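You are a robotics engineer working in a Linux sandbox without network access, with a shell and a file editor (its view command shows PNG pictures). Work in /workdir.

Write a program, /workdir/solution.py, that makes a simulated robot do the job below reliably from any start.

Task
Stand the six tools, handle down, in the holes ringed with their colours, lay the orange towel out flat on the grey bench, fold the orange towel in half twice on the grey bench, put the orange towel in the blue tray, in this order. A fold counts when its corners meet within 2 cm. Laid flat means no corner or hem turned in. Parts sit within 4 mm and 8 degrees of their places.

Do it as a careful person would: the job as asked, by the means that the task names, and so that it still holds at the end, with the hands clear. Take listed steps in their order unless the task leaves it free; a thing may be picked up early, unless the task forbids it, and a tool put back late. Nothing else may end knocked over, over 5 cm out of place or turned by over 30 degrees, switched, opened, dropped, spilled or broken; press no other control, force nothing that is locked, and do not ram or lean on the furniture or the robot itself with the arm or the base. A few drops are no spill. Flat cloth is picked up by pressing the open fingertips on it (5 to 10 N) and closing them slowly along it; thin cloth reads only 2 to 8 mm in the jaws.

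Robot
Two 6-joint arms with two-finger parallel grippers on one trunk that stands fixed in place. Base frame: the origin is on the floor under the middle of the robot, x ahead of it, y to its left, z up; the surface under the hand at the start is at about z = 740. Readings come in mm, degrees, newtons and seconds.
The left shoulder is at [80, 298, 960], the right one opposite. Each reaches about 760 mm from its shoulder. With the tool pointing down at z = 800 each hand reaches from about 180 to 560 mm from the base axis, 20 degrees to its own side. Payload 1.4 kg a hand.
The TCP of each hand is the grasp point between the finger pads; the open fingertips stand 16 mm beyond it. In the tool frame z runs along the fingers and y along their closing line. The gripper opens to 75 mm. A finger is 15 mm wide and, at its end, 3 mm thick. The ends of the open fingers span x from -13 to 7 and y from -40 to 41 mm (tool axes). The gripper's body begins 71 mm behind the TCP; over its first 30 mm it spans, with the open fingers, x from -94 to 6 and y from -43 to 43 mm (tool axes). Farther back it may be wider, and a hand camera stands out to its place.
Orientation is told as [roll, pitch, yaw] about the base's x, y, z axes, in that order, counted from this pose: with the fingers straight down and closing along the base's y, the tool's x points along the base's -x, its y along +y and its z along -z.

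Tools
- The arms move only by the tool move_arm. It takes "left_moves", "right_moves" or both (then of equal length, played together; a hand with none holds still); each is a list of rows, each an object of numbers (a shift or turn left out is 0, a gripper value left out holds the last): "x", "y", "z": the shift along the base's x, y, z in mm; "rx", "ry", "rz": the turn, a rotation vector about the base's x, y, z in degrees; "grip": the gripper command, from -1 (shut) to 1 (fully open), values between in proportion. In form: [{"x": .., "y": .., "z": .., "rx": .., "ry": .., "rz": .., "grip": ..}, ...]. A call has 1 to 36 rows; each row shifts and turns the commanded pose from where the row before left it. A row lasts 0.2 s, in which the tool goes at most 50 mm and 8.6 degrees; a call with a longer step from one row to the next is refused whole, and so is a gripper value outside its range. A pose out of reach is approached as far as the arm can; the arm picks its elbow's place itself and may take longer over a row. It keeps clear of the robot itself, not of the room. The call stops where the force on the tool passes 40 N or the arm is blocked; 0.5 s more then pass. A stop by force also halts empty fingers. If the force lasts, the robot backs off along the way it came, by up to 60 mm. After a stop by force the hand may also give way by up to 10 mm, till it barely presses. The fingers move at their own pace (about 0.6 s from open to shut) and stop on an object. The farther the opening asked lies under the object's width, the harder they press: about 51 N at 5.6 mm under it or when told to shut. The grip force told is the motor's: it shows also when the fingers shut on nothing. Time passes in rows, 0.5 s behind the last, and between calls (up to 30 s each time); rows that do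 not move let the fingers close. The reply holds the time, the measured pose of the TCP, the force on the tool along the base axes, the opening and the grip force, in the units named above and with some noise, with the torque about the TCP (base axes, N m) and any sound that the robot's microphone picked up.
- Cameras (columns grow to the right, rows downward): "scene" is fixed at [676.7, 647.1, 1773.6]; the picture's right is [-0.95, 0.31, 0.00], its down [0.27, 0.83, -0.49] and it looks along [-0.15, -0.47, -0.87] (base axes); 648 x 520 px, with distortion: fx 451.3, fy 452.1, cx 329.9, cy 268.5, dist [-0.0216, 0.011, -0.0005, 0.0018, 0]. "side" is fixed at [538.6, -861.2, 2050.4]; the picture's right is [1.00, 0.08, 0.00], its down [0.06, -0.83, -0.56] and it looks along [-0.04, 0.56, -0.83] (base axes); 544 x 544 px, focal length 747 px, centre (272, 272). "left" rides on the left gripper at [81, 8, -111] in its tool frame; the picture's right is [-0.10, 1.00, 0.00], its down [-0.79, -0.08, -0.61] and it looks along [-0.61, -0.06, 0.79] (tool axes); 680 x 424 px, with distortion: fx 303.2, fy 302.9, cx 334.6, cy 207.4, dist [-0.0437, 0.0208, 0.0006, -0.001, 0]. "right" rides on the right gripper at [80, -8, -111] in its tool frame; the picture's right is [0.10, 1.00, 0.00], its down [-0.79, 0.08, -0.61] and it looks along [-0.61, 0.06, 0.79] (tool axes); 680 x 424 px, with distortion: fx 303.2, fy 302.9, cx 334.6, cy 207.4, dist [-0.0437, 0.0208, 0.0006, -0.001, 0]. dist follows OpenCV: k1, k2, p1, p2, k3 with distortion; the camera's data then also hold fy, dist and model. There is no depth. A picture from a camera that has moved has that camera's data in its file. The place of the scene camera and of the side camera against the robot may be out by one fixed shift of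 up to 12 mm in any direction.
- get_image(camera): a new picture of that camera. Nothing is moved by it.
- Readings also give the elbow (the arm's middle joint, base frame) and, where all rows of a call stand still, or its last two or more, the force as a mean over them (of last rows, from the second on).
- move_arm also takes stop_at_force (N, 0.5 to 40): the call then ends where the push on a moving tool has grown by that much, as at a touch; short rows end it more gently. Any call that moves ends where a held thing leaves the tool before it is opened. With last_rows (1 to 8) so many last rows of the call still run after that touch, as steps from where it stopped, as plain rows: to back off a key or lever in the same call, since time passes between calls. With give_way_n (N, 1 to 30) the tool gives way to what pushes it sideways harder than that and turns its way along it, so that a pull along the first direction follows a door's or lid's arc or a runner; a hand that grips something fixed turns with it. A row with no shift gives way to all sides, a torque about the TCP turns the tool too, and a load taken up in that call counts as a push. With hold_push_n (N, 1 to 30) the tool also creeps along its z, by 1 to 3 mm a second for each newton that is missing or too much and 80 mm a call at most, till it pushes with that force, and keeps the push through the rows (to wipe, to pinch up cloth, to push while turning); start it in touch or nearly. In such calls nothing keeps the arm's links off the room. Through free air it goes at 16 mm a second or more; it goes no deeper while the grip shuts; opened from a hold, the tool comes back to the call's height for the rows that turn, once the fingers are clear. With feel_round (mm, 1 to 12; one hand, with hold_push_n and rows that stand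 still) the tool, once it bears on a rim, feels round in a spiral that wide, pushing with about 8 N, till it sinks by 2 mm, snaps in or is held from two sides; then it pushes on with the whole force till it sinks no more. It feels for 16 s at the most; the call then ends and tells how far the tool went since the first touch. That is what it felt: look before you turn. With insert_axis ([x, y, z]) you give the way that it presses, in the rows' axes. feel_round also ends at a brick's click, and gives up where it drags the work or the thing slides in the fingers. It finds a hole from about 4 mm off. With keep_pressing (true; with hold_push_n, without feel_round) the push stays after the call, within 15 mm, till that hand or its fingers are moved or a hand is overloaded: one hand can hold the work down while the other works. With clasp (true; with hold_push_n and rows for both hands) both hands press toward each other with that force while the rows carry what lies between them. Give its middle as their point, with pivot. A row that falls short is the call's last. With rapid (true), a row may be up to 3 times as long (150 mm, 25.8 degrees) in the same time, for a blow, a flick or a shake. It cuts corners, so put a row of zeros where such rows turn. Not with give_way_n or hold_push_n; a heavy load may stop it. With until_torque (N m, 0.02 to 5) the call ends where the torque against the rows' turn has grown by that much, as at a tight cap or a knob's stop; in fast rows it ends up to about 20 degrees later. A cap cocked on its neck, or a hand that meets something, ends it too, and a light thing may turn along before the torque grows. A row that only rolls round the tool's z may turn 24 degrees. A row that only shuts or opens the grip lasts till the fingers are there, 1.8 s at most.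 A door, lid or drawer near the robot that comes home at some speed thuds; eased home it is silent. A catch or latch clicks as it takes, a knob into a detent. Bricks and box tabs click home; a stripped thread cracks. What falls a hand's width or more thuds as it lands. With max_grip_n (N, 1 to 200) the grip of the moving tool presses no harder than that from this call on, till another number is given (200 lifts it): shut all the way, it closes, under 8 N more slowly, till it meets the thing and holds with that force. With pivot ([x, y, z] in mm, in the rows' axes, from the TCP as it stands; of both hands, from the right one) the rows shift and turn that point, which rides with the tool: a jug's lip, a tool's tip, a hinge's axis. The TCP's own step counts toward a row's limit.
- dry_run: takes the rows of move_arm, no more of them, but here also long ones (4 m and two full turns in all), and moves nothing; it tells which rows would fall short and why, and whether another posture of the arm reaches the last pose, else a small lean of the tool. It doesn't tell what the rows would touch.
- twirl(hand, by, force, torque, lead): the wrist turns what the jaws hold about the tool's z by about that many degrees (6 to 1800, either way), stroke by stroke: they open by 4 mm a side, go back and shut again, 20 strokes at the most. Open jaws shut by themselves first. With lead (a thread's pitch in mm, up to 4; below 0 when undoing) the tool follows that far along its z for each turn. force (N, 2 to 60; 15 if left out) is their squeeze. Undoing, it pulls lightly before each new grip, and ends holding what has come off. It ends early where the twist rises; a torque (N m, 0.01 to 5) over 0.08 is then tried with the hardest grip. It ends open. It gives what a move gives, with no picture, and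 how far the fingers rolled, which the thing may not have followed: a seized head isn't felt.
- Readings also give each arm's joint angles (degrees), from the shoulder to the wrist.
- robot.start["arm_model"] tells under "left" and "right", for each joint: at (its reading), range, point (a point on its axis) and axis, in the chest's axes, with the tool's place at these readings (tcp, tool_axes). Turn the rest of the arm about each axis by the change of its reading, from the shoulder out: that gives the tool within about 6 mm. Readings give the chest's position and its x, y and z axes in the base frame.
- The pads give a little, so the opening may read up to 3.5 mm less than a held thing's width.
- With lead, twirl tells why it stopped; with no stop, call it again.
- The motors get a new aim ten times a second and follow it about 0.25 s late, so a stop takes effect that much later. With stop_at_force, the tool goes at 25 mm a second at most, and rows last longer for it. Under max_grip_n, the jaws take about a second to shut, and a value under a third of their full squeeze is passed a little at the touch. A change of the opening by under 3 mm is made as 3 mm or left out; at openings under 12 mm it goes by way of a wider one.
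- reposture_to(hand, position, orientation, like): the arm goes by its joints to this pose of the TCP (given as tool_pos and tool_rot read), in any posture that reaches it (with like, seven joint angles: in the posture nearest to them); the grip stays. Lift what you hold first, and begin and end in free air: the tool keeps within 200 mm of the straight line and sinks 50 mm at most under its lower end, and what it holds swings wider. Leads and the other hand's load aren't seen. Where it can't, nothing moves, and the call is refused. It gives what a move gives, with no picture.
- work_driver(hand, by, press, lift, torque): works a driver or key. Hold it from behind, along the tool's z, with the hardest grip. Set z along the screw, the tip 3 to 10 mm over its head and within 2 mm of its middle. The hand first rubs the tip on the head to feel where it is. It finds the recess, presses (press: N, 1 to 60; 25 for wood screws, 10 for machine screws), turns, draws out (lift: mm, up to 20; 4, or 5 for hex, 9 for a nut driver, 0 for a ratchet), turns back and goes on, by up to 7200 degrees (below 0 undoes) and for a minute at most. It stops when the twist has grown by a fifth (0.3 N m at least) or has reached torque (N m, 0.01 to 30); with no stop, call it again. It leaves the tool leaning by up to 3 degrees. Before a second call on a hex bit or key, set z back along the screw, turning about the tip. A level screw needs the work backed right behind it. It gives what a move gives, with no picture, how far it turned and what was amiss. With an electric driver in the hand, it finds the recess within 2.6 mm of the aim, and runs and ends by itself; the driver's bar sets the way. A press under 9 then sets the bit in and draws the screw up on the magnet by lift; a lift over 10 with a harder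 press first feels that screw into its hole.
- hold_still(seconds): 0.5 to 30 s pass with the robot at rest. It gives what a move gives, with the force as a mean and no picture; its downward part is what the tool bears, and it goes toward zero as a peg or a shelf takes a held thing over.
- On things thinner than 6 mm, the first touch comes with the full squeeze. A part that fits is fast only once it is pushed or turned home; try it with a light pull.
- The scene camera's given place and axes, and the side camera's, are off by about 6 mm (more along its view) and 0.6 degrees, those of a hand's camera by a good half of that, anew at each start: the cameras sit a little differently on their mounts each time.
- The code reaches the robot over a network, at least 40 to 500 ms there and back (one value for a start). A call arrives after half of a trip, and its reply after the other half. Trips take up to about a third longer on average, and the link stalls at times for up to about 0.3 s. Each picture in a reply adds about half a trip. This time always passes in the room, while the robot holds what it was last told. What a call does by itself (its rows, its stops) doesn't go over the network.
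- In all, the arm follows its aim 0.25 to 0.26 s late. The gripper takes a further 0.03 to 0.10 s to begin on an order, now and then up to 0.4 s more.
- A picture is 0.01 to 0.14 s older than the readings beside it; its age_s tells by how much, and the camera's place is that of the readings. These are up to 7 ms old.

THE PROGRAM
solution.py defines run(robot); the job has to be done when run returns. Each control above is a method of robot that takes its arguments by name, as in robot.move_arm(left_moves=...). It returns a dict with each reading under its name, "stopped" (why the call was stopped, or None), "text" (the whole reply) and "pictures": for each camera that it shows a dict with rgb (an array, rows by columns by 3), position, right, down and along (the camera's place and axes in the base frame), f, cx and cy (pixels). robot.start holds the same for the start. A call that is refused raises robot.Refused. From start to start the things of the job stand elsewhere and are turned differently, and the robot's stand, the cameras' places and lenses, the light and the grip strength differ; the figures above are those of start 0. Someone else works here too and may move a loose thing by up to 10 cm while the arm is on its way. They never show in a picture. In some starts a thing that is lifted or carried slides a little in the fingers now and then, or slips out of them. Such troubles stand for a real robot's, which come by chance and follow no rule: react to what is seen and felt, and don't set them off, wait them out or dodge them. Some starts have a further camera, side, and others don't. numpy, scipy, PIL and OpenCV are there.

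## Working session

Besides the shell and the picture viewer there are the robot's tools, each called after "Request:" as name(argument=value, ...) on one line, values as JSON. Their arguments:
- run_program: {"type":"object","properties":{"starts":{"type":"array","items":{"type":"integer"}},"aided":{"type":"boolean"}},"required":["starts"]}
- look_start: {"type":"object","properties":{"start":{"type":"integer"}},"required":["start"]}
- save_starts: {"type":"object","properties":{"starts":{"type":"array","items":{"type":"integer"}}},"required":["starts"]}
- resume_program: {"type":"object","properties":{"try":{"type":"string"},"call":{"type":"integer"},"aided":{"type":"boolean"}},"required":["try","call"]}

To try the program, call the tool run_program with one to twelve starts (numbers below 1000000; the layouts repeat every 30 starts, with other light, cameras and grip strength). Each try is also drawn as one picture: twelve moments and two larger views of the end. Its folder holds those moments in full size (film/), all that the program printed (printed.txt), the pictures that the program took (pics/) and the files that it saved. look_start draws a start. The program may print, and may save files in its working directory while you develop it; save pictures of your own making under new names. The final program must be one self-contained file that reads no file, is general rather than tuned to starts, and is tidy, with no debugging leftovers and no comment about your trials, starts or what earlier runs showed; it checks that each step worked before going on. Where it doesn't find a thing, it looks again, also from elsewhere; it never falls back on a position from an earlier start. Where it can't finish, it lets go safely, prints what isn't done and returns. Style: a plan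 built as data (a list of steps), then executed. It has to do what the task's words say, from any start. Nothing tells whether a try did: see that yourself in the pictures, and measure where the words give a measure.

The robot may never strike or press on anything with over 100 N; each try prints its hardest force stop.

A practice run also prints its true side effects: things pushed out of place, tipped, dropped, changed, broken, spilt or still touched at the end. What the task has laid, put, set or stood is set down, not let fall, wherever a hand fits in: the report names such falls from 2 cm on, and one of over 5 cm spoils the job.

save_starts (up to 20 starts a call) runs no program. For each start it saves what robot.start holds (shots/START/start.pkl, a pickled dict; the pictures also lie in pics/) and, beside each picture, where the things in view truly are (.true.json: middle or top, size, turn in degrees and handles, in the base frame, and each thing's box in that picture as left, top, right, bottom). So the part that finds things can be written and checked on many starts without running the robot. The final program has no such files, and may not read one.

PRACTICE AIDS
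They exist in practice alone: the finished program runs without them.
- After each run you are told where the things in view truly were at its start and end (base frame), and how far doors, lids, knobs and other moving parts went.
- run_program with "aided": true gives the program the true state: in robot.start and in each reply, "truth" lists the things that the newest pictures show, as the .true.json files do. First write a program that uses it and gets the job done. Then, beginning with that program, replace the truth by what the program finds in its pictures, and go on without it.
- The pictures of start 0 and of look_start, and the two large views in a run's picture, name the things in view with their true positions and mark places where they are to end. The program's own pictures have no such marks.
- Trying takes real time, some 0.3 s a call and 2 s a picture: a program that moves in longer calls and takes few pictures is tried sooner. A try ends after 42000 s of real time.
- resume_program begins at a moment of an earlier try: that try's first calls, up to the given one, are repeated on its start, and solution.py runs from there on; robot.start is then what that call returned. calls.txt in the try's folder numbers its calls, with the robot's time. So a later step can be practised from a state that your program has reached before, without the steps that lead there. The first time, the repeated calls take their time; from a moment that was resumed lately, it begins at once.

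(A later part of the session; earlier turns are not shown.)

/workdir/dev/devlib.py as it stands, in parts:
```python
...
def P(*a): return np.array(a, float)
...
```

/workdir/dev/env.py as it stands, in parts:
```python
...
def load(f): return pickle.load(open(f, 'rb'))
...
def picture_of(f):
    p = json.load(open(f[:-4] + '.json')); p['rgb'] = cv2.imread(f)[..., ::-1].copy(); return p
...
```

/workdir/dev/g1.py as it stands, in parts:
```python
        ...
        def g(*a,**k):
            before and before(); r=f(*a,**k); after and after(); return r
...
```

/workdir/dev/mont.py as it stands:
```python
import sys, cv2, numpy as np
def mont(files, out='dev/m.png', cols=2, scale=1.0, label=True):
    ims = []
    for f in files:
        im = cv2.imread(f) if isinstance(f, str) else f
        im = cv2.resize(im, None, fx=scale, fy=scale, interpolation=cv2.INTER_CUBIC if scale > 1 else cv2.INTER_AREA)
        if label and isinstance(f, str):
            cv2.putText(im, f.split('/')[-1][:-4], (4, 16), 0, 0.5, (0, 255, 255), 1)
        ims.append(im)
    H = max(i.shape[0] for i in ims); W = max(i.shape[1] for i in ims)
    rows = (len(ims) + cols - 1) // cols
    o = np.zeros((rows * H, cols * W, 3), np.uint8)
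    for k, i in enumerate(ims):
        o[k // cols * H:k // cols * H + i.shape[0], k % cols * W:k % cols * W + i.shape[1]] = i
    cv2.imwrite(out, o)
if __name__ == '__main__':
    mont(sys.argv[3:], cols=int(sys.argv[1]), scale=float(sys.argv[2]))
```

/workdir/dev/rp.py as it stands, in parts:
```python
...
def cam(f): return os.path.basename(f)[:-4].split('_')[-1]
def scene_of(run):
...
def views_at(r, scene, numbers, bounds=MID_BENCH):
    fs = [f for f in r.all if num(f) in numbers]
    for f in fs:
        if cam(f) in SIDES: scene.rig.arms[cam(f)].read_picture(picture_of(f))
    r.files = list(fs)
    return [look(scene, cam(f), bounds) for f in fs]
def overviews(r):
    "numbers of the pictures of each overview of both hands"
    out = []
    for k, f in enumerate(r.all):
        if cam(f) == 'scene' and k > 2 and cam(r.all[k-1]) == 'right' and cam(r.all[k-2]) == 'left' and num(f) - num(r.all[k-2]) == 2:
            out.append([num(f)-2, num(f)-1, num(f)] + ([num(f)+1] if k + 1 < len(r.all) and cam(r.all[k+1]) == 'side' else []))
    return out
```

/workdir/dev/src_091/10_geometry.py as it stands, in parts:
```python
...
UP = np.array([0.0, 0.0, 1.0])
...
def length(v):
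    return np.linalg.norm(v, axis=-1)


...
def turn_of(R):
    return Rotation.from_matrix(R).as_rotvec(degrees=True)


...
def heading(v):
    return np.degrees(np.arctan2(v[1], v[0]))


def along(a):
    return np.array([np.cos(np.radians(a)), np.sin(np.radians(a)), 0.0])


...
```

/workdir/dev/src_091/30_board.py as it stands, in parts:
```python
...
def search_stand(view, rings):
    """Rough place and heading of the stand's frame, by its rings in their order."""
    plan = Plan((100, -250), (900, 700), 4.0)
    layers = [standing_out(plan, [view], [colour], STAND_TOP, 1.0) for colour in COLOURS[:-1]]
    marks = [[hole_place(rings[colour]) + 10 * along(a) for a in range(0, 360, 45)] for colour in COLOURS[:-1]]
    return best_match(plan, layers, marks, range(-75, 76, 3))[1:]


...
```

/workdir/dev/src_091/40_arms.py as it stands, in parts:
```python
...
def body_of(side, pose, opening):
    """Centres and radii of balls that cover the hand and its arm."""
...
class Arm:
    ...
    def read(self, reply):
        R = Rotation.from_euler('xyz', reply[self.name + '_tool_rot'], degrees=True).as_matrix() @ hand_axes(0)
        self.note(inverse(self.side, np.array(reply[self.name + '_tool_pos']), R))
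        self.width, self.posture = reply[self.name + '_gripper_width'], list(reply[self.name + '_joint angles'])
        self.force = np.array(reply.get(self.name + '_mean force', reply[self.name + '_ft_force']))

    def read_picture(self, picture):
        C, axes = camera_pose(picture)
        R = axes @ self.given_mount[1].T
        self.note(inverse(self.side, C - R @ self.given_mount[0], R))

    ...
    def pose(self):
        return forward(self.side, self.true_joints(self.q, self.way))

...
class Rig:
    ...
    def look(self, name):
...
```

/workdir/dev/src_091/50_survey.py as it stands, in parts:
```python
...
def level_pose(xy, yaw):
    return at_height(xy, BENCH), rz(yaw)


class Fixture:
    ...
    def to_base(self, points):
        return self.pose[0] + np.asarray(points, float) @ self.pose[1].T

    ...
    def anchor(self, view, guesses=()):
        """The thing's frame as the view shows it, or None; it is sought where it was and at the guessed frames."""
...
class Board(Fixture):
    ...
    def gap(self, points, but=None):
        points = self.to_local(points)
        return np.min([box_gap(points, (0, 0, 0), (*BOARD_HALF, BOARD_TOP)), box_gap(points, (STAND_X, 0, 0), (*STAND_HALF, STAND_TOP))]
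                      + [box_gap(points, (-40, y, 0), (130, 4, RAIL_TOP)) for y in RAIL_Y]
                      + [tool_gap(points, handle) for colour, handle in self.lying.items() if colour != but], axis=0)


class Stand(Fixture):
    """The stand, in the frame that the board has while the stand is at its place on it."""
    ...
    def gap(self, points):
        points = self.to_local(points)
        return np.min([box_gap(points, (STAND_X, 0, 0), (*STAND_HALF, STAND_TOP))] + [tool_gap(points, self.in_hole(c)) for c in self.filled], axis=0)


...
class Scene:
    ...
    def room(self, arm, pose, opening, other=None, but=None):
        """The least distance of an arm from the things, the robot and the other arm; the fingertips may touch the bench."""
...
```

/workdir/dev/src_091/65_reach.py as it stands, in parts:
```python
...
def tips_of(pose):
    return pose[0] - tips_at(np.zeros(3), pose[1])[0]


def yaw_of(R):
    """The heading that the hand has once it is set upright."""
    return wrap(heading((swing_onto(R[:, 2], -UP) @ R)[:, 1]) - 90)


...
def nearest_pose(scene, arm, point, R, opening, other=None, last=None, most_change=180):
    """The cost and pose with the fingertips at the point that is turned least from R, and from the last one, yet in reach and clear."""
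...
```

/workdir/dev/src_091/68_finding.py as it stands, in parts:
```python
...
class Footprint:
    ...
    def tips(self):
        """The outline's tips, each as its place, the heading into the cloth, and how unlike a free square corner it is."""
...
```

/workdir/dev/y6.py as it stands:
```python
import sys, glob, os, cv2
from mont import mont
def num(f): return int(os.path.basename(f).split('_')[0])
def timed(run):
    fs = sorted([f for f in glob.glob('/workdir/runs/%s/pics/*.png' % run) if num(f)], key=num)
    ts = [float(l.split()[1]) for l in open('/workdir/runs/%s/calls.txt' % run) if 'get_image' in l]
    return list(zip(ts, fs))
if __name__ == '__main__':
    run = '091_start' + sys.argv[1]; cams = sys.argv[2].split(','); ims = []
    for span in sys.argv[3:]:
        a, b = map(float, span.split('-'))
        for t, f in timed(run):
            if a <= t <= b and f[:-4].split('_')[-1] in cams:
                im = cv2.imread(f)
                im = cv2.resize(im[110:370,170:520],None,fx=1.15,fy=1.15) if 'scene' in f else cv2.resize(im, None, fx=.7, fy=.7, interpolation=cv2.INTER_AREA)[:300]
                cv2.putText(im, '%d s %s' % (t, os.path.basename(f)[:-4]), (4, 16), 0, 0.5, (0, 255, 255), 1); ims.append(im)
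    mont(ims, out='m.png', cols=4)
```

View /workdir/dev/m.png

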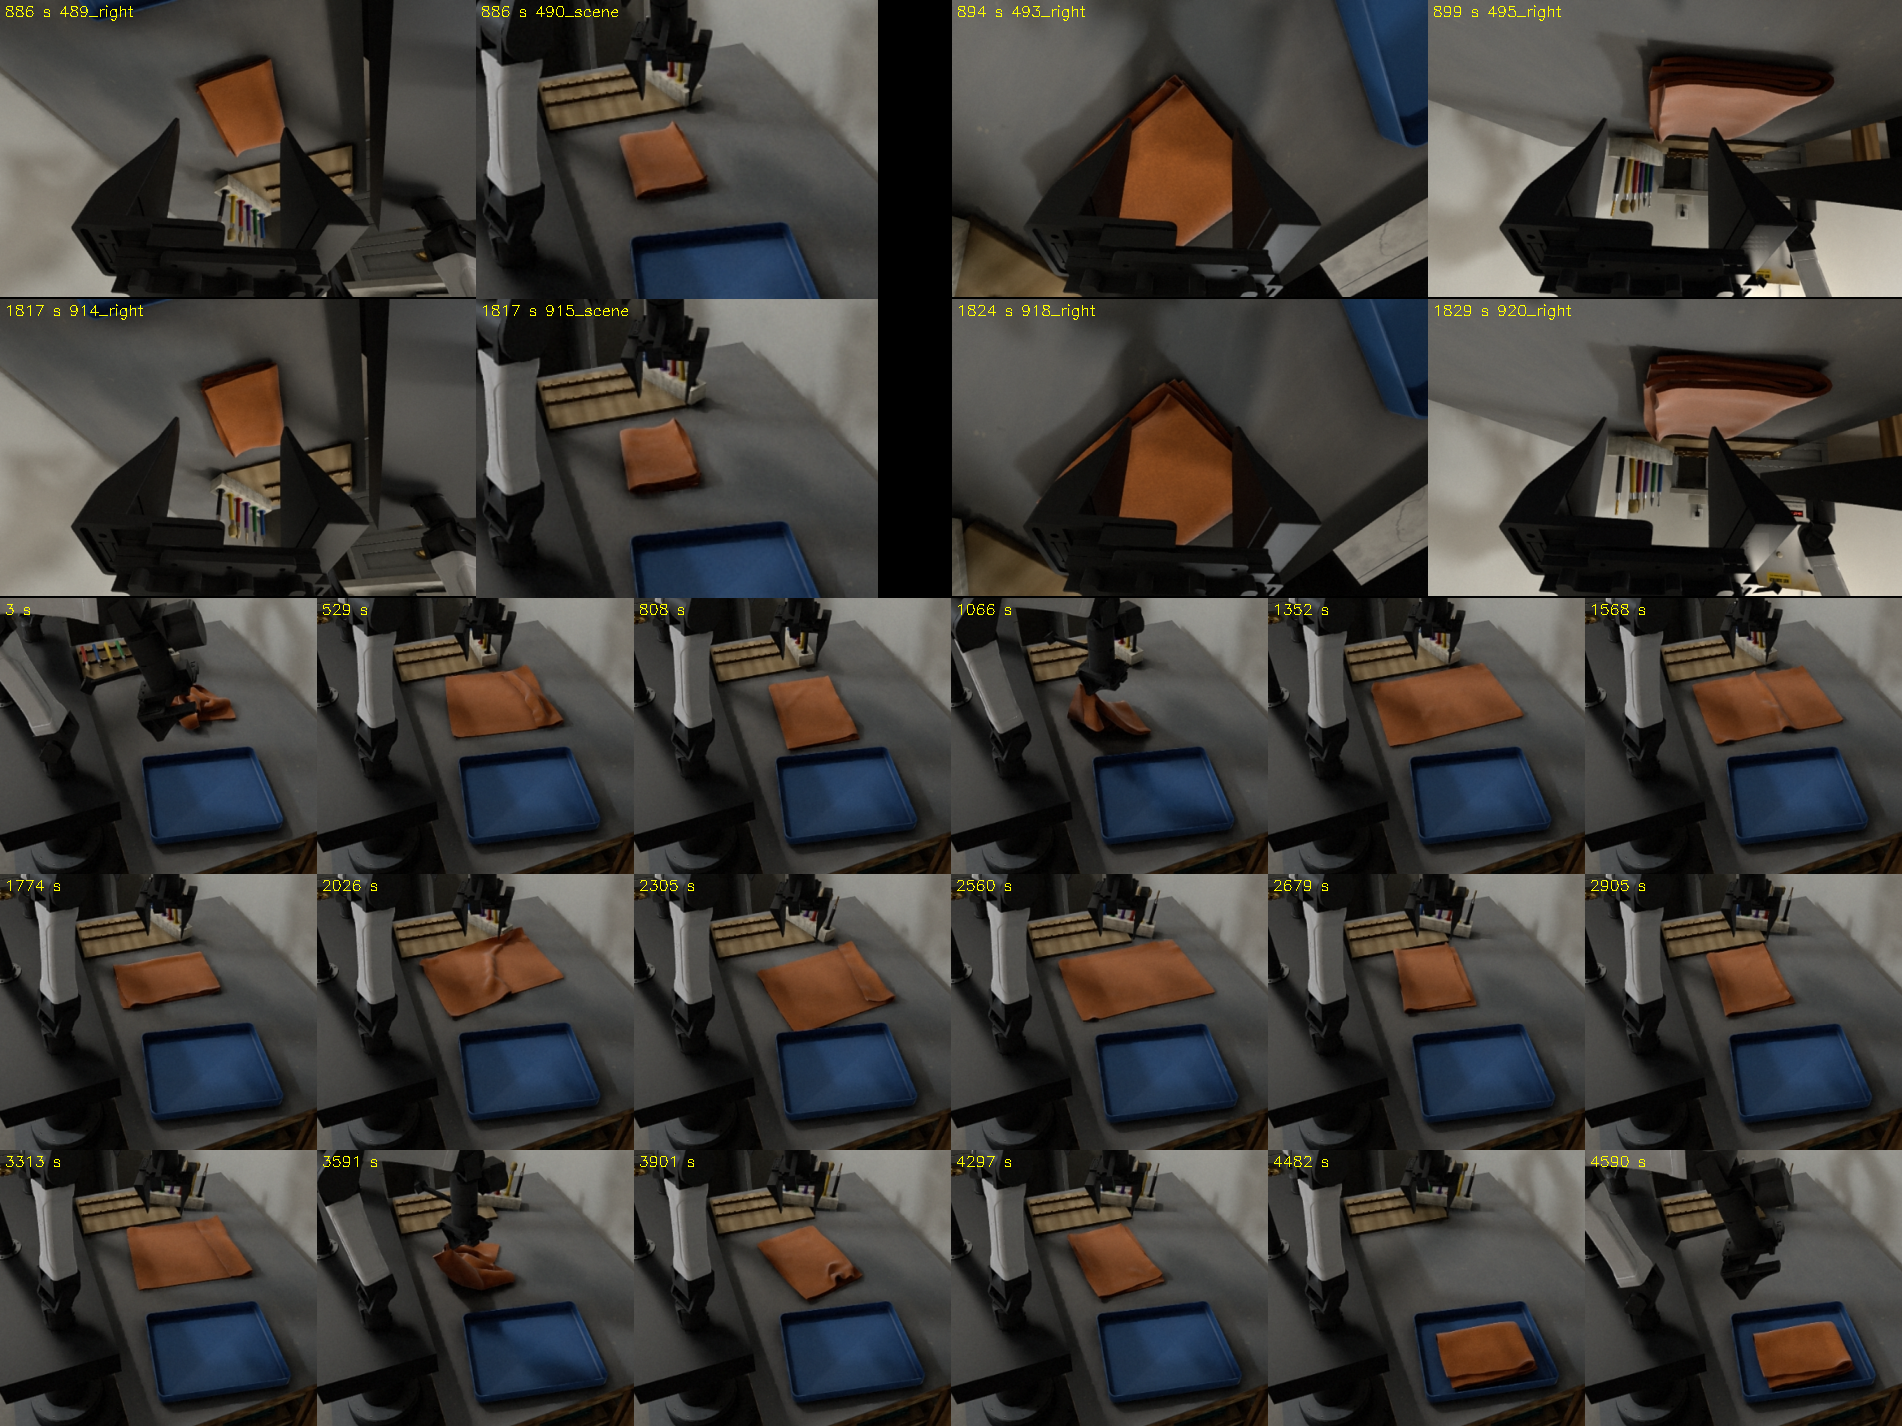

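```bash
cd /workdir/dev; cat > r377.py <<'E'
from rp import *
import env
from y6 import timed
run='091_start377'; r, scene = scene_of(run); T = timed(run); when = {num(f): t for t, f in T}
print(scene.board.pose[0], scene.board.yaw)
env.LOG = lambda *a: None
for ns in overviews(r):
    if when[ns[0]] > 2700: break
    r.files=[f for f in r.all if num(f)==ns[0]]
    v=scene.rig.look('left'); fr=scene.stand.anchor(v)
    if fr is None: fr=scene.stand.anchor(v,[level_pose(*search_stand(v,scene.stand.rings))])
    print(when[ns[0]], ns[0], fr and ((fr[0]+fr[1]@Stand.middle).round(), round(heading(fr[1][:,0]),1)), flush=True)
for n in (495,920):
    v=views_at(r,scene,[n],((380,-250),(560,-70)))[0]
    print(v.towel.sum(), v.rgb[95:110,380:500].reshape(-1,3).mean(0), v.rgb[140:160,380:450].reshape(-1,3).mean(0))
E
python3 r377.py
```

```text
[358.7 262.2 740. ] -0.9748411455053598
377.0 248 (array([493., 261., 792.]), np.float64(-0.1))
462.6 288 None
477.0 295 None
528.3 318 (array([494., 261., 793.]), np.float64(0.2))
599.6 345 (array([494., 261., 792.]), np.float64(0.1))
626.3 356 (array([494., 258., 793.]), np.float64(-0.4))
647.0 367 (array([494., 261., 792.]), np.float64(0.1))
652.3 372 (array([494., 260., 792.]), np.float64(-0.1))
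701.8 399 (array([493., 258., 793.]), np.float64(-0.3))
807.9 450 (array([494., 256., 792.]), np.float64(-0.6))
841.4 464 (array([494., 258., 792.]), np.float64(-0.3))
885.9 488 (array([508., 248., 794.]), np.float64(19.2))
909.5 497 (array([508., 247., 792.]), np.float64(18.8))
1153.2 598 None
1202.5 618 (array([509., 253., 792.]), np.float64(19.7))
1267.2 647 (array([510., 254., 792.]), np.float64(19.8))
1331.5 674 (array([510., 254., 792.]), np.float64(19.8))
1351.6 685 (array([510., 253., 792.]), np.float64(19.7))
1379.3 698 (array([509., 249., 792.]), np.float64(19.0))
1384.4 703 (array([509., 250., 792.]), np.float64(19.1))
1427.0 726 (array([509., 248., 792.]), np.float64(18.9))
1440.2 733 (array([508., 253., 792.]), np.float64(19.7))
1506.8 757 (array([508., 247., 792.]), np.float64(18.9))
1568.2 782 (array([509., 252., 792.]), np.float64(19.5))
1591.7 794 (array([509., 250., 792.]), np.float64(19.3))
1612.3 806 (array([508., 249., 792.]), np.float64(19.2))
1617.4 811 (array([509., 250., 792.]), np.float64(19.2))
1661.9 835 (array([508., 248., 792.]), np.float64(19.0))
1742.2 874 (array([508., 248., 792.]), np.float64(18.9))
1773.8 889 (array([509., 252., 792.]), np.float64(19.4))
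1816.7 913 (array([512., 245., 793.]), np.float64(25.6))
1837.4 922 (array([512., 247., 793.]), np.float64(25.8))
1917.0 958 None
1965.8 979 (array([513., 249., 792.]), np.float64(26.7))
2025.9 1005 (array([514., 251., 792.]), np.float64(27.1))
2066.6 1022 (array([505., 257., 794.]), np.float64(25.6))
2087.5 1034 (array([505., 258., 794.]), np.float64(25.8))
2115.2 1047 (array([524., 236., 790.]), np.float64(28.3))
2175.7 1072 (array([521., 235., 791.]), np.float64(29.1))
2240.8 1099 (array([531., 231., 789.]), np.float64(27.3))
2305.3 1125 (array([537., 234., 784.]), np.float64(25.3))
2373.4 1153 (array([539., 239., 781.]), np.float64(25.3))
2439.8 1179 (array([536., 237., 785.]), np.float64(26.0))
2463.5 1191 (array([541., 237., 782.]), np.float64(24.8))
2527.5 1217 (array([540., 239., 783.]), np.float64(25.2))
2554.4 1230 (array([536., 228., 783.]), np.float64(57.7))
2560.0 1235 (array([541., 227., 775.]), np.float64(56.6))
2565.0 1240 (array([542., 228., 773.]), np.float64(56.9))
2584.4 1250 (array([545., 232., 770.]), np.float64(56.9))
2609.8 1262 (array([544., 225., 770.]), np.float64(56.3))
2629.8 1273 (array([544., 228., 770.]), np.float64(56.6))
2635.5 1278 (array([544., 228., 770.]), np.float64(56.6))
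2678.8 1301 (array([545., 228., 769.]), np.float64(56.6))
2692.5 1308 (array([546., 233., 768.]), np.float64(56.9))
0 [23.7  6.6  2.5] [155.5 111.2  88. ]
0 [28.   8.8  3.4] [150.4 107.9  85.5]
```

```bash
cd /workdir/dev; cat g1.py; python3 y6.py 377 left,right,scene 840-887; awk '$2>840 && $2<887' ../runs/091_start377/calls.txt; cat > r377b.py <<'E'
from rp import *
import env
from y6 import timed
for s in ['377','21','22','23','24','25','26','27','28','374']:
    run='091_start'+s; r, scene = scene_of(run); T = timed(run)
    t0=[int(l.split()[0]) for l in open('/workdir/runs/%s/printed.txt'%run) if 'Done: turn' in l][0]
    out=[]
    for t,f in T:
        if t0+1<t<t0+38 and cam(f)=='left':
            a=scene.rig.left; a.read_picture(picture_of(f)); c,rad=body_of(1,a.pose,8); g=scene.stand.gap(c)-rad
            out.append('%s gap %d #%d'%(tips_of(a.pose).round(),g.min(),g.argmin()))
    print(s, scene.stand.to_base(scene.stand.middle).round(), round(scene.stand.yaw), out)
E
python3 r377b.py
```

```text
# offline dry run with a drawn world
exec(open('/workdir/dev/f1.py').read().split("if __name__")[0])
CHECKPOINT=ORDER=lambda *a:None
PATIENCE=(0,1),(70,70)
def dry(s,verbose):
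    global LOG
    sc,d=scene_of(s); fake(sc); rig=sc.rig; tr=d['blue tray']; W=dict(tray=Tray((*tr.get('centre',tr.get('top'))[:2],tr['yaw']+90)))
    for a in rig.arms.values(): a.q=a.joints_for(rest_pose(a)); a.aim=a.q.copy()
    A=np.array(d['orange towel']['own_corners'][2][:2]); c=np.array(d['orange towel']['centre'][:2])
    W['towel']=np.array([A,A+130*along(85)[:2],c+[0,110],c+[-90,20],c+[-50,-70],A+130*along(172)[:2]]);W['h']=6
    pics=rig.robot.start['pictures']
    def look_(n):
        v=View(n,dict(pics[n]),rig.fixed[n] if n in rig.fixed else rig.arms[n].camera()); im=np.full_like(v.rgb,100)
        g=v.on_level(np.stack(np.meshgrid(np.arange(im.shape[1]),np.arange(im.shape[0])),-1)+.5,BENCH); g1=v.on_level(np.stack(np.meshgrid(np.arange(im.shape[1]),np.arange(im.shape[0])),-1)+.5,BENCH+30)
        plan=Plan((0,-700),(1000,600),1.0)
        for poly,h,col in ((W['tray'].corners,30,(30,70,130)),(W['towel'],W['h'],(170,85,35))):
            m=plan.fill(poly)
            for k in (0,.5,1): im[plan.read(m,g+(g1-g)*k*h/30)>.5]=col
        v.rgb=im
        if n in rig.arms: rig.arms[n].hide_gripper(v)
        return v
    rig.look=look_
    G=globals(); saved={}
    def hook(name,after=None,before=None):
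        f=saved[name]=G[name]
        def g(*a,**k):
            before and before(); r=f(*a,**k); after and after(); return r
        G[name]=g
    o=lambda *p:sc.workplace+np.array(p,float)
    def tr_(): h=o(25,-170);u=along(40)[:2];v=along(130)[:2];e=h+350*u; W['towel']=np.array([e,e-70*u+70*v,h+60*u+50*v,h+60*u-50*v,e-70*u-70*v])
    def st(t,h=6): return lambda:W.update(towel=t(),h=h)
    hook('trail',before=tr_); hook('shift_tray',after=lambda:W.update(tray=Tray(sc.tray.place)))
    hook('trade_corner',before=st(lambda:np.array([o(20,200),o(20,-200),o(240,-85),o(180,-25),o(200,57)])-[0,sc.workplace[1]]))
    hook('lay_near',after=st(lambda:rectangle(o(203,-12),2,(162,145))))
    hook('lay_far',after=st(lambda:rectangle(o(193,-13),-4,(190,148)))); hook('smooth',after=st(lambda:rectangle(o(203,3),2,(204,148))))
    def apex(): W['towel']=rectangle(o(150,2),1,(60,149)) if W['h']==6 else rectangle(o(150,0),-2,(58,102))
    hook('take_hem',after=apex)
    hook('fold_over',after=lambda:W.update(towel=rectangle(o(106,-4),-2,(102,154)),h=12) if W['h']==6 else W.update(towel=rectangle(o(133,0),-2,(77,102)),h=22))
    hook('turn_towel',after=st(lambda:rectangle(o(160,0),-2,(154,102)),12))
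    hook('put_in_tray',after=st(lambda:rectangle(sc.tray.pose[0],0,(102,77)),22))
    saved['stretch']=G['stretch']; G['stretch']=lambda scene:(saved['stretch'](scene),450)[1]
    saved['TOWEL']=G['TOWEL']; G['TOWEL']=lambda:np.array([[900,900,0.]]*4)
    lines=[]; LOG=lambda *a:lines.append(' '.join(str(round(float(x),2) if isinstance(x,(float,np.floating)) else x) for x in a))
    t=time.time(); VAR.update(until=1,rng=np.random.default_rng(0))
    try: left=execute(sc,[Step('', lambda s: None, None, 1)] + [s._replace(tries=1) for s in build_plan(sc)[6:-1]])
    finally:
        G.update(saved)
        if verbose: print('\n'.join(l[:330] for l in lines))
    import re
    worst=[(int(m[2]),int(m[3]),k) for k,l in enumerate(lines) if 'carry' in l or 'stages' in l for m in re.findall(r'(-?\d+)/(-?\d+)/(-?\d+)/(-?\d+)',l)]
    print(s,'left',[x.name for x in left][:1],[l[:80] for l in lines if 'TROUBLE' in l],'slack',min(worst),'room',min(w[1:] for w in worst),'travel',min((float(l.split()[-1]),k) for k,l in enumerate(lines) if 'travel' in l),round(time.time()-t))
for s in sys.argv[2:]: dry(int(s),int(sys.argv[1]))
421 841.3 s move_arm
422 841.4 s get_image
423 841.8 s get_image
424 842.1 s get_image
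425 842.5 s get_image
426 848.6 s move_arm
427 848.7 s get_image
428 849.5 s get_image
429 851.5 s move_arm
430 852.7 s move_arm
431 854.1 s move_arm
432 857.6 s move_arm
433 861.8 s move_arm
434 862.0 s get_image
435 862.8 s get_image
436 867.5 s move_arm
437 867.6 s get_image
438 868.2 s get_image
439 871.5 s move_arm
440 872.7 s move_arm
441 873.9 s move_arm
442 875.1 s move_arm
443 876.7 s move_arm
444 881.7 s move_arm
445 885.8 s move_arm
446 885.9 s get_image
447 886.3 s get_image
448 886.6 s get_image
449 886.9 s get_image
377 [495. 260. 792.] -1 ['[285.  66. 797.] gap 169 #251', '[274.  62. 849.] gap 179 #356', '[385.  34. 801.] gap 41 #354']
21 [547. 227. 792.] -12 ['[255.  -0. 800.] gap 246 #253', '[249. -17. 851.] gap 260 #252', '[380. -24. 801.] gap 115 #345']
22 [613. 211. 792.] -15 ['[317.   4. 798.] gap 228 #356', '[298.  -2. 845.] gap 243 #356', '[417. -29. 802.] gap 99 #354']
23 [518. 262. 792.] 2 ['[282.  39. 796.] gap 198 #355', '[267.  36. 848.] gap 211 #356', '[391.  48. 798.] gap 64 #345']
24 [550. 307. 792.] 16 ['[281.  16. 802.] gap 270 #354', '[270.  12. 847.] gap 279 #355', '[390. -10. 802.] gap 153 #354']
25 [578. 211. 792.] -13 ['[288.  -7. 798.] gap 234 #356', '[271. -19. 845.] gap 250 #356', '[402. -35. 800.] gap 94 #354']
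26 [542. 289. 792.] 10 ['[279.  26. 797.] gap 243 #354', '[265.  19. 846.] gap 256 #355', '[382.  -3. 800.] gap 124 #354']
27 [569. 348. 792.] -7 ['[289. 141. 799.] gap 216 #8', '[273. 136. 850.] gap 246 #8', '[396. 127. 801.] gap 88 #354']
28 [553. 296. 792.] 16 ['[274.  10. 802.] gap 277 #354', '[264.  10. 851.] gap 287 #354', '[390. -10. 805.] gap 145 #354']
374 [529. 283. 792.] 2 ['[267.  45. 798.] gap 239 #253', '[261.  37. 851.] gap 247 #356', '[382.  29. 801.] gap 101 #354']
```

View /workdir/dev/m.png

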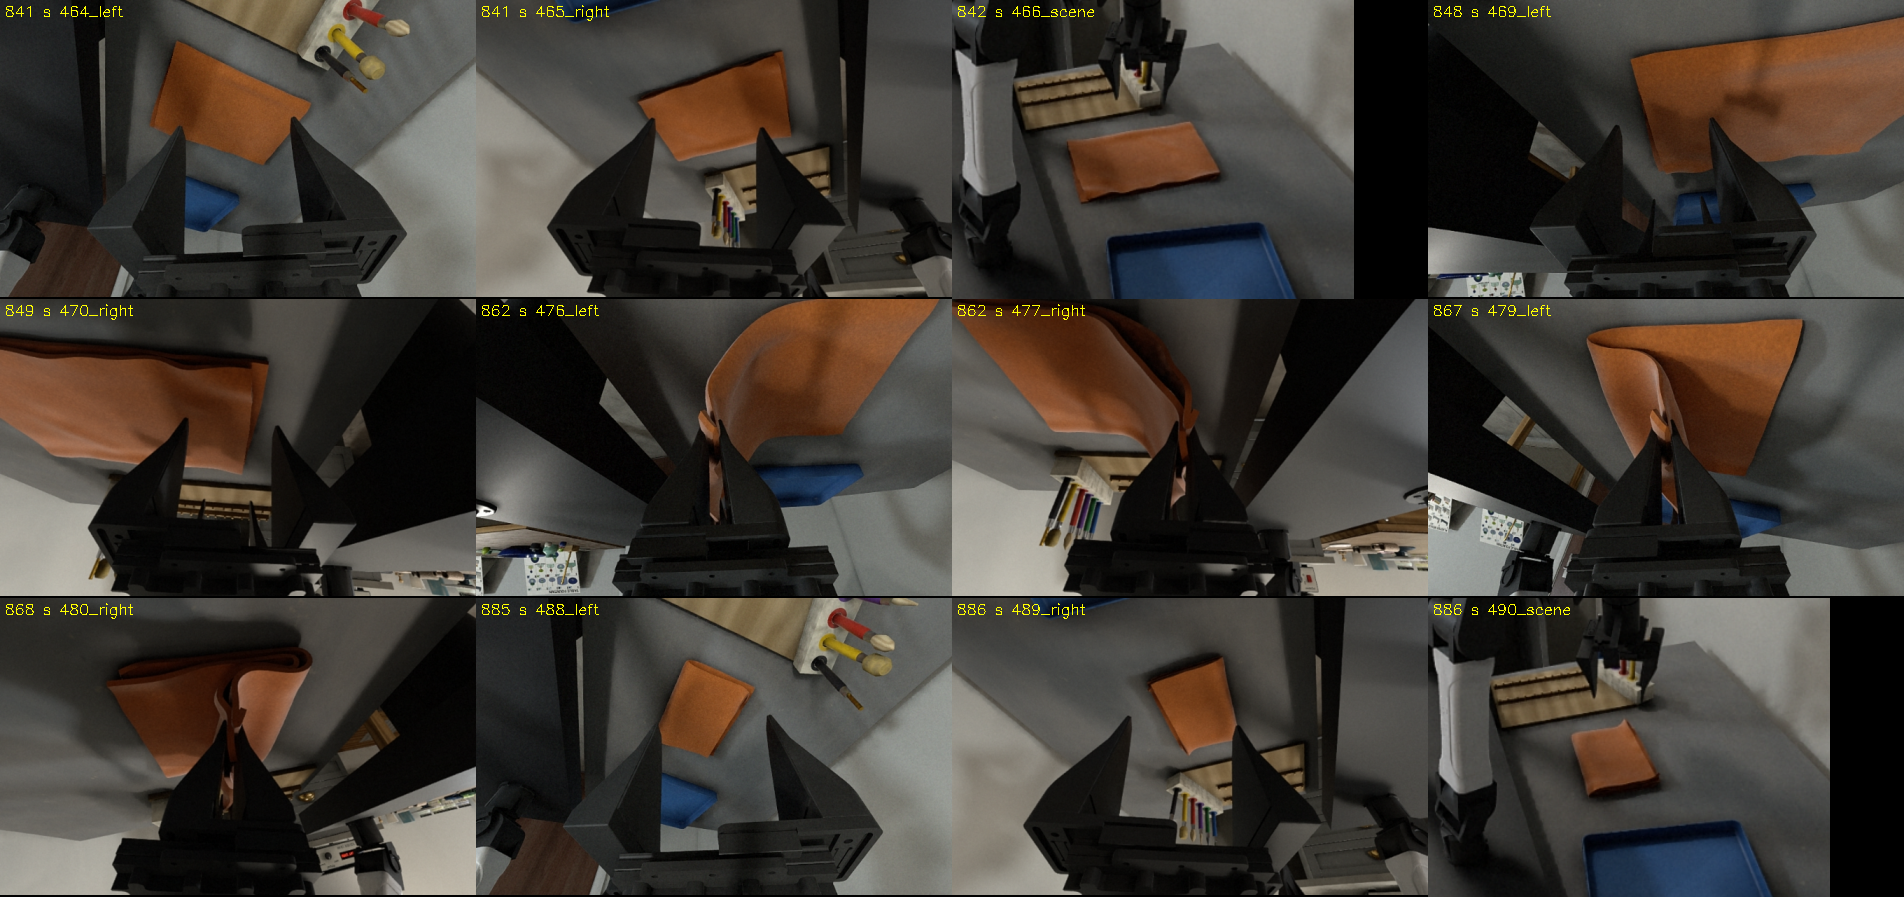

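```bash
cd /workdir/dev; cat > r377c.py <<'E'
from rp import *
import env
from y6 import timed
for s in ['377','23','27','25']:
    run='091_start'+s; r, scene = scene_of(run); T = timed(run)
    t0=[int(l.split()[0]) for l in open('/workdir/runs/%s/printed.txt'%run) if 'Done: turn' in l][0]
    f=[f for t,f in T if t0+1<t<t0+38 and cam(f)=='left'][-1]
    a=scene.rig.left; a.read_picture(picture_of(f)); p,R=a.pose; tips=tips_of(a.pose); ah=yaw_of(R)+90
    print(s,tips,ah)
    for dy in (0,-20,-35):
        out=[]
        for s_,z in [(0,0),(22,-19),(45,-38),(67,-38),(71,-24),(90,-24),(107,-24),(109,10),(111,42)]:
            pose=(p+s_*along(ah)+z*UP+[0,dy,0],R); c,rad=body_of(1,pose,50); g=scene.stand.gap(c)-rad
            out.append('%d#%d'%(g.min(),g.argmin()))
        print('  ',dy,out)
E
python3 r377c.py; python3 - <<'E'
import pickle,glob,json
import numpy as np
for s in range(30):
    d=json.load(open('/workdir/shots/%d/pics/000_scene.true.json'%s))
    d=d if isinstance(d,dict) else {o['name']:o for o in d}
    if 'things' in d: d={o['name']:o for o in d['things']}
    print(s,[(k,[round(x) for x in (v.get('centre') or v.get('top'))[:2]],round(v.get('yaw',0))) for k,v in d.items() if isinstance(v,dict) and ('stand' in k or 'tray' in k)])
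E
```

```text
377 [387.3  36.7 801.1] -1.677396873602362
   0 ['39#354', '19#345', '0#354', '-3#351', '-5#351', '-9#348', '6#348', '4#350', '12#350']
   -20 ['43#354', '28#354', '14#354', '13#351', '13#351', '7#348', '14#348', '17#348', '24#350']
   -35 ['50#354', '38#354', '29#354', '28#351', '27#348', '22#348', '27#348', '28#348', '37#350']
23 [393.4  51.2 798. ] -0.4178901192766915
   0 ['62#336', '40#336', '22#336', '1#345', '-1#345', '-4#333', '-3#330', '-4#340', '3#353']
   -20 ['63#354', '46#354', '23#354', '2#354', '0#354', '-1#351', '0#348', '-5#348', '6#353']
   -35 ['65#354', '49#354', '28#354', '14#354', '13#354', '12#351', '12#348', '7#348', '18#350']
27 [397.  129.6 800.8] -3.7385340124607183
   0 ['88#354', '66#345', '47#354', '25#354', '21#354', '3#354', '2#354', '-1#351', '3#356']
   -20 ['89#354', '71#345', '51#354', '32#354', '29#354', '18#354', '18#351', '13#351', '22#356']
   -35 ['93#354', '77#354', '58#354', '42#354', '39#354', '32#354', '32#351', '27#351', '36#355']
25 [405.2 -32.2 799.7] 0.17621019956155237
   0 ['92#354', '75#354', '53#354', '32#354', '29#354', '15#354', '13#354', '9#354', '17#356']
   -20 ['97#354', '82#354', '62#354', '45#354', '43#354', '34#354', '32#354', '28#354', '35#355']
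   -35 ['104#354', '89#354', '71#354', '57#354', '55#354', '48#354', '47#354', '43#351', '49#355']
0 [('tool stand', [621, 271], -84), ('blue tray', [510, -268], -87)]
1 [('tool stand', [625, 211], -99), ('blue tray', [501, -352], -89)]
2 [('tool stand', [532, 247], -93), ('blue tray', [507, -406], -92)]
3 [('tool stand', [526, 233], -98), ('blue tray', [564, -375], -92)]
4 [('tool stand', [616, 345], -87), ('blue tray', [431, -328], -86)]
5 [('tool stand', [501, 239], -93), ('blue tray', [373, -318], -95)]
6 [('tool stand', [601, 297], -96), ('blue tray', [511, -317], -91)]
7 [('tool stand', [581, 291], -82), ('blue tray', [352, -332], -99)]
8 [('tool stand', [562, 202], -110), ('blue tray', [479, -308], -94)]
9 [('tool stand', [630, 307], -70), ('blue tray', [441, -336], -79)]
10 [('tool stand', [559, 347], -87), ('blue tray', [413, -296], -73)]
11 [('tool stand', [588, 245], -97), ('blue tray', [579, -314], -85)]
12 [('tool stand', [531, 258], -89), ('blue tray', [420, -250], -85)]
13 [('tool stand', [560, 276], -103), ('blue tray', [449, -284], -95)]
14 [('tool stand', [541, 279], -89), ('blue tray', [301, -385], -100)]
15 [('tool stand', [537, 307], -87), ('blue tray', [591, -343], -87)]
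16 [('tool stand', [635, 263], -92), ('blue tray', [421, -303], -88)]
17 [('tool stand', [497, 247], -92), ('blue tray', [383, -399], -102)]
18 [('tool stand', [572, 222], -97), ('blue tray', [564, -353], -82)]
19 [('tool stand', [649, 257], -83), ('blue tray', [410, -327], -75)]
20 [('tool stand', [556, 291], -73), ('blue tray', [408, -318], -94)]
21 [('tool stand', [556, 218], -103), ('blue tray', [462, -332], -93)]
22 [('tool stand', [623, 202], -106), ('blue tray', [432, -338], -97)]
23 [('tool stand', [508, 271], -87), ('blue tray', [355, -258], -98)]
24 [('tool stand', [552, 307], -74), ('blue tray', [495, -320], -93)]
25 [('tool stand', [590, 202], -104), ('blue tray', [425, -351], -79)]
26 [('tool stand', [546, 282], -81), ('blue tray', [565, -379], -88)]
27 [('tool stand', [584, 338], -98), ('blue tray', [514, -265], -101)]
28 [('tool stand', [549, 300], -73), ('blue tray', [524, -340], -75)]
29 [('tool stand', [547, 186], -109), ('blue tray', [513, -321], -81)]
```

```bash
cd /workdir/dev; cat > r377d.py <<'E'
from rp import *
import env
from y6 import timed
env.LOG=lambda *a:None
for s in ['377','23','27','22','24','26','21','25']:
    run='091_start'+s; r, scene = scene_of(run); T = timed(run); L=open('/workdir/runs/%s/printed.txt'%run).read().split('\n')
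    for k,l in enumerate(L):
        if 'left of the first' in l and 'Done: lay' in L[k-1]:
            t0=int(L[k-1].split()[0]); fs=[f for t,f in T if t0+2<t<t0+45 and cam(f)=='left'][:3]
            a=scene.rig.left; P=[]
            for f in fs: a.read_picture(picture_of(f)); P.append(a.pose)
            p,R=P[2]; tips=tips_of(P[2]); ah=yaw_of(R)+90
            out=[]
            for s_,z in [(45,-44),(57,-41),(101,-46),(107,36)]:
                cost,pose=nearest_pose(scene,a,tips+s_*along(ah)+z*UP,R,50 if s_>45 else 5,None,R)
                out.append('%d/%d/%d'%(yaw_of(pose[1])-yaw_of(R), length(turn_of(pose[1]@R.T)), scene.room(a,(p+s_*along(ah)+z*UP,R),50)))
            print(s,t0,l.split('are')[1][:6],'hover',tips_of(P[0]).round(),'apex',tips_of(P[1]).round(),'near',tips.round(),round(ah),out,flush=True)
E
python3 r377d.py
```

```text
377 652  7 mm  hover [248. 106. 795.] apex [261. 102. 904.] near [395. 105. 799.] 0 ['0/0/26', '0/0/14', '-1/24/-9', '0/0/22']
377 1384  26 mm hover [256. 110. 798.] apex [257.  98. 904.] near [398. 108. 800.] 0 ['0/0/22', '0/0/10', '-1/24/-7', '0/0/24']
377 1617  9 mm  hover [248. 105. 799.] apex [258.  98. 903.] near [395.  96. 801.] 0 ['0/0/26', '0/0/14', '-1/24/-7', '0/0/22']
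377 2635  31 mm hover [245. 107. 795.] apex [256. 100. 903.] near [393. 104. 796.] 1 ['0/0/29', '0/0/17', '-1/24/-6', '0/0/19']
377 2859  9 mm  hover [264.  80. 796.] apex [251.  86. 901.] near [393. 104. 797.] 4 ['0/0/33', '0/0/23', '0/15/0', '0/0/20']
377 3750  3 mm  hover [260. 101. 795.] apex [256.  95. 906.] near [381.  85. 800.] 1 ['0/0/42', '0/0/30', '-1/16/-7', '0/0/21']
377 4249  26 mm hover [261. 104. 795.] apex [258.  99. 902.] near [398.  93. 798.] -4 ['0/0/15', '0/7/3', '0/16/0', '0/0/18']
23 572  2 mm  hover [265.  84. 797.] apex [253.  84. 906.] near [394. 105. 799.] 2 ['0/0/35', '0/0/36', '0/7/-1', '0/0/21']
23 1645  19 mm hover [249. 100. 799.] apex [263.  97. 904.] near [399. 121. 800.] 1 ['0/0/21', '0/0/21', '0/8/-6', '0/0/20']
23 1877  2 mm  hover [279.  86. 798.] apex [260.  85. 904.] near [401. 103. 799.] 0 ['0/0/38', '0/0/33', '-1/16/-10', '0/0/20']
23 2393  3 mm  hover [253.  89. 795.] apex [255.  81. 903.] near [398. 112. 795.] 2 ['0/0/28', '0/0/28', '0/7/-4', '0/0/15']
23 3092  27 mm hover [262. 101. 797.] apex [261.  91. 905.] near [405. 107. 799.] 0 ['0/0/35', '0/0/27', '-1/15/-5', '0/0/22']
23 3288  21 mm hover [267.  86. 798.] apex [264.  83. 904.] near [424.  80. 800.] -4 ['0/0/14', '0/7/2', '0/15/-1', '0/7/22']
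23 3972  23 mm hover [244.  95. 797.] apex [257.  89. 906.] near [402. 107. 800.] 0 ['0/0/35', '0/0/32', '-1/15/-10', '0/0/23']
27 1173  7 mm  hover [254. 191. 799.] apex [269. 189. 908.] near [415. 197. 801.] -4 ['0/0/47', '0/0/47', '0/0/12', '0/0/25']
27 1923  23 mm hover [252. 173. 798.] apex [261. 171. 907.] near [406. 195. 799.] -1 ['0/0/46', '0/0/46', '0/0/22', '0/0/30']
27 2157  17 mm hover [280. 175. 799.] apex [267. 182. 907.] near [409. 202. 801.] -1 ['0/0/39', '0/0/38', '0/0/21', '0/0/32']
27 2660  17 mm hover [252. 183. 798.] apex [271. 182. 905.] near [418. 192. 798.] -4 ['0/0/50', '0/0/51', '0/8/7', '0/0/21']
27 3205  31 mm hover [258. 185. 796.] apex [273. 184. 905.] near [415. 196. 798.] -4 ['0/0/48', '0/0/47', '0/0/11', '0/0/22']
27 3435  20 mm hover [256. 188. 797.] apex [269. 187. 906.] near [417. 204. 798.] -4 ['0/0/40', '0/0/39', '0/7/7', '0/0/22']
27 4161  18 mm hover [256. 189. 799.] apex [273. 190. 906.] near [424. 210. 800.] -4 ['0/0/34', '0/0/34', '0/7/2', '0/0/23']
27 5203  27 mm hover [258. 184. 800.] apex [266. 181. 907.] near [417. 198. 800.] -3 ['0/0/45', '0/0/44', '0/0/9', '0/0/24']
22 699  4 mm  hover [280.  48. 797.] apex [289.  47. 906.] near [434.  52. 802.] -2 ['0/0/53', '0/0/56', '0/7/26', '0/7/36']
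22 1296  13 mm hover [275.  42. 797.] apex [283.  42. 904.] near [428.  48. 801.] 0 ['0/0/53', '0/0/56', '0/8/33', '0/7/40']
22 1773  4 mm  hover [287.  19. 799.] apex [293.  21. 906.] near [425.  28. 801.] -4 ['0/0/53', '0/0/56', '0/8/29', '0/8/35']
24 718  6 mm  hover [255.  70. 799.] apex [264.  67. 908.] near [393.  58. 804.] -2 ['0/0/55', '0/0/58', '0/0/53', '0/0/71']
24 1106  15 mm hover [254.  48. 801.] apex [250.  47. 906.] near [384.  52. 800.] 5 ['0/0/52', '0/0/55', '0/0/50', '0/0/82']
24 2322  10 mm hover [248.  60. 803.] apex [260.  58. 909.] near [394.  60. 802.] 0 ['0/0/53', '0/0/56', '0/0/51', '0/0/69']
24 3497  6 mm  hover [252.  59. 797.] apex [264.  50. 905.] near [411.  37. 798.] -4 ['0/0/50', '0/0/53', '0/0/48', '0/7/81']
24 4338  2 mm  hover [271.  38. 798.] apex [267.  34. 907.] near [400.   6. 801.] -2 ['0/0/52', '0/0/55', '0/0/50', '0/7/97']
26 637  3 mm  hover [246.  76. 797.] apex [255.  71. 905.] near [396.  78. 799.] 1 ['0/0/51', '0/0/54', '0/0/33', '0/0/38']
26 1326  2 mm  hover [255.  62. 797.] apex [251.  58. 906.] near [387.  72. 799.] 3 ['0/0/51', '0/0/54', '0/0/47', '0/0/49']
26 2050  12 mm hover [250.  79. 799.] apex [257.  73. 905.] near [391.  81. 802.] 1 ['0/0/54', '0/0/57', '0/0/36', '0/0/42']
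26 2865  2 mm  hover [267.  71. 800.] apex [261.  67. 910.] near [393.  69. 803.] 0 ['0/0/55', '0/0/58', '0/0/35', '0/0/43']
26 3410  2 mm  hover [253.  83. 801.] apex [262.  81. 911.] near [398.  85. 804.] -2 ['0/0/55', '0/0/58', '0/0/24', '0/0/34']
26 3759  1 mm  hover [262.  65. 802.] apex [254.  67. 909.] near [395.  83. 802.] 1 ['0/0/54', '0/0/57', '0/0/35', '0/0/40']
21 672  4 mm  hover [255.  46. 801.] apex [250.  40. 908.] near [401.  47. 803.] 0 ['0/0/54', '0/0/42', '0/8/0', '0/7/24']
21 2155  4 mm  hover [252.  55. 798.] apex [258.  48. 906.] near [406.  42. 803.] -1 ['0/0/48', '0/0/36', '0/8/-7', '0/8/24']
25 704  1 mm  hover [254.  45. 798.] apex [261.  41. 905.] near [406.  51. 800.] 2 ['0/0/51', '0/0/54', '0/0/31', '0/8/38']
```

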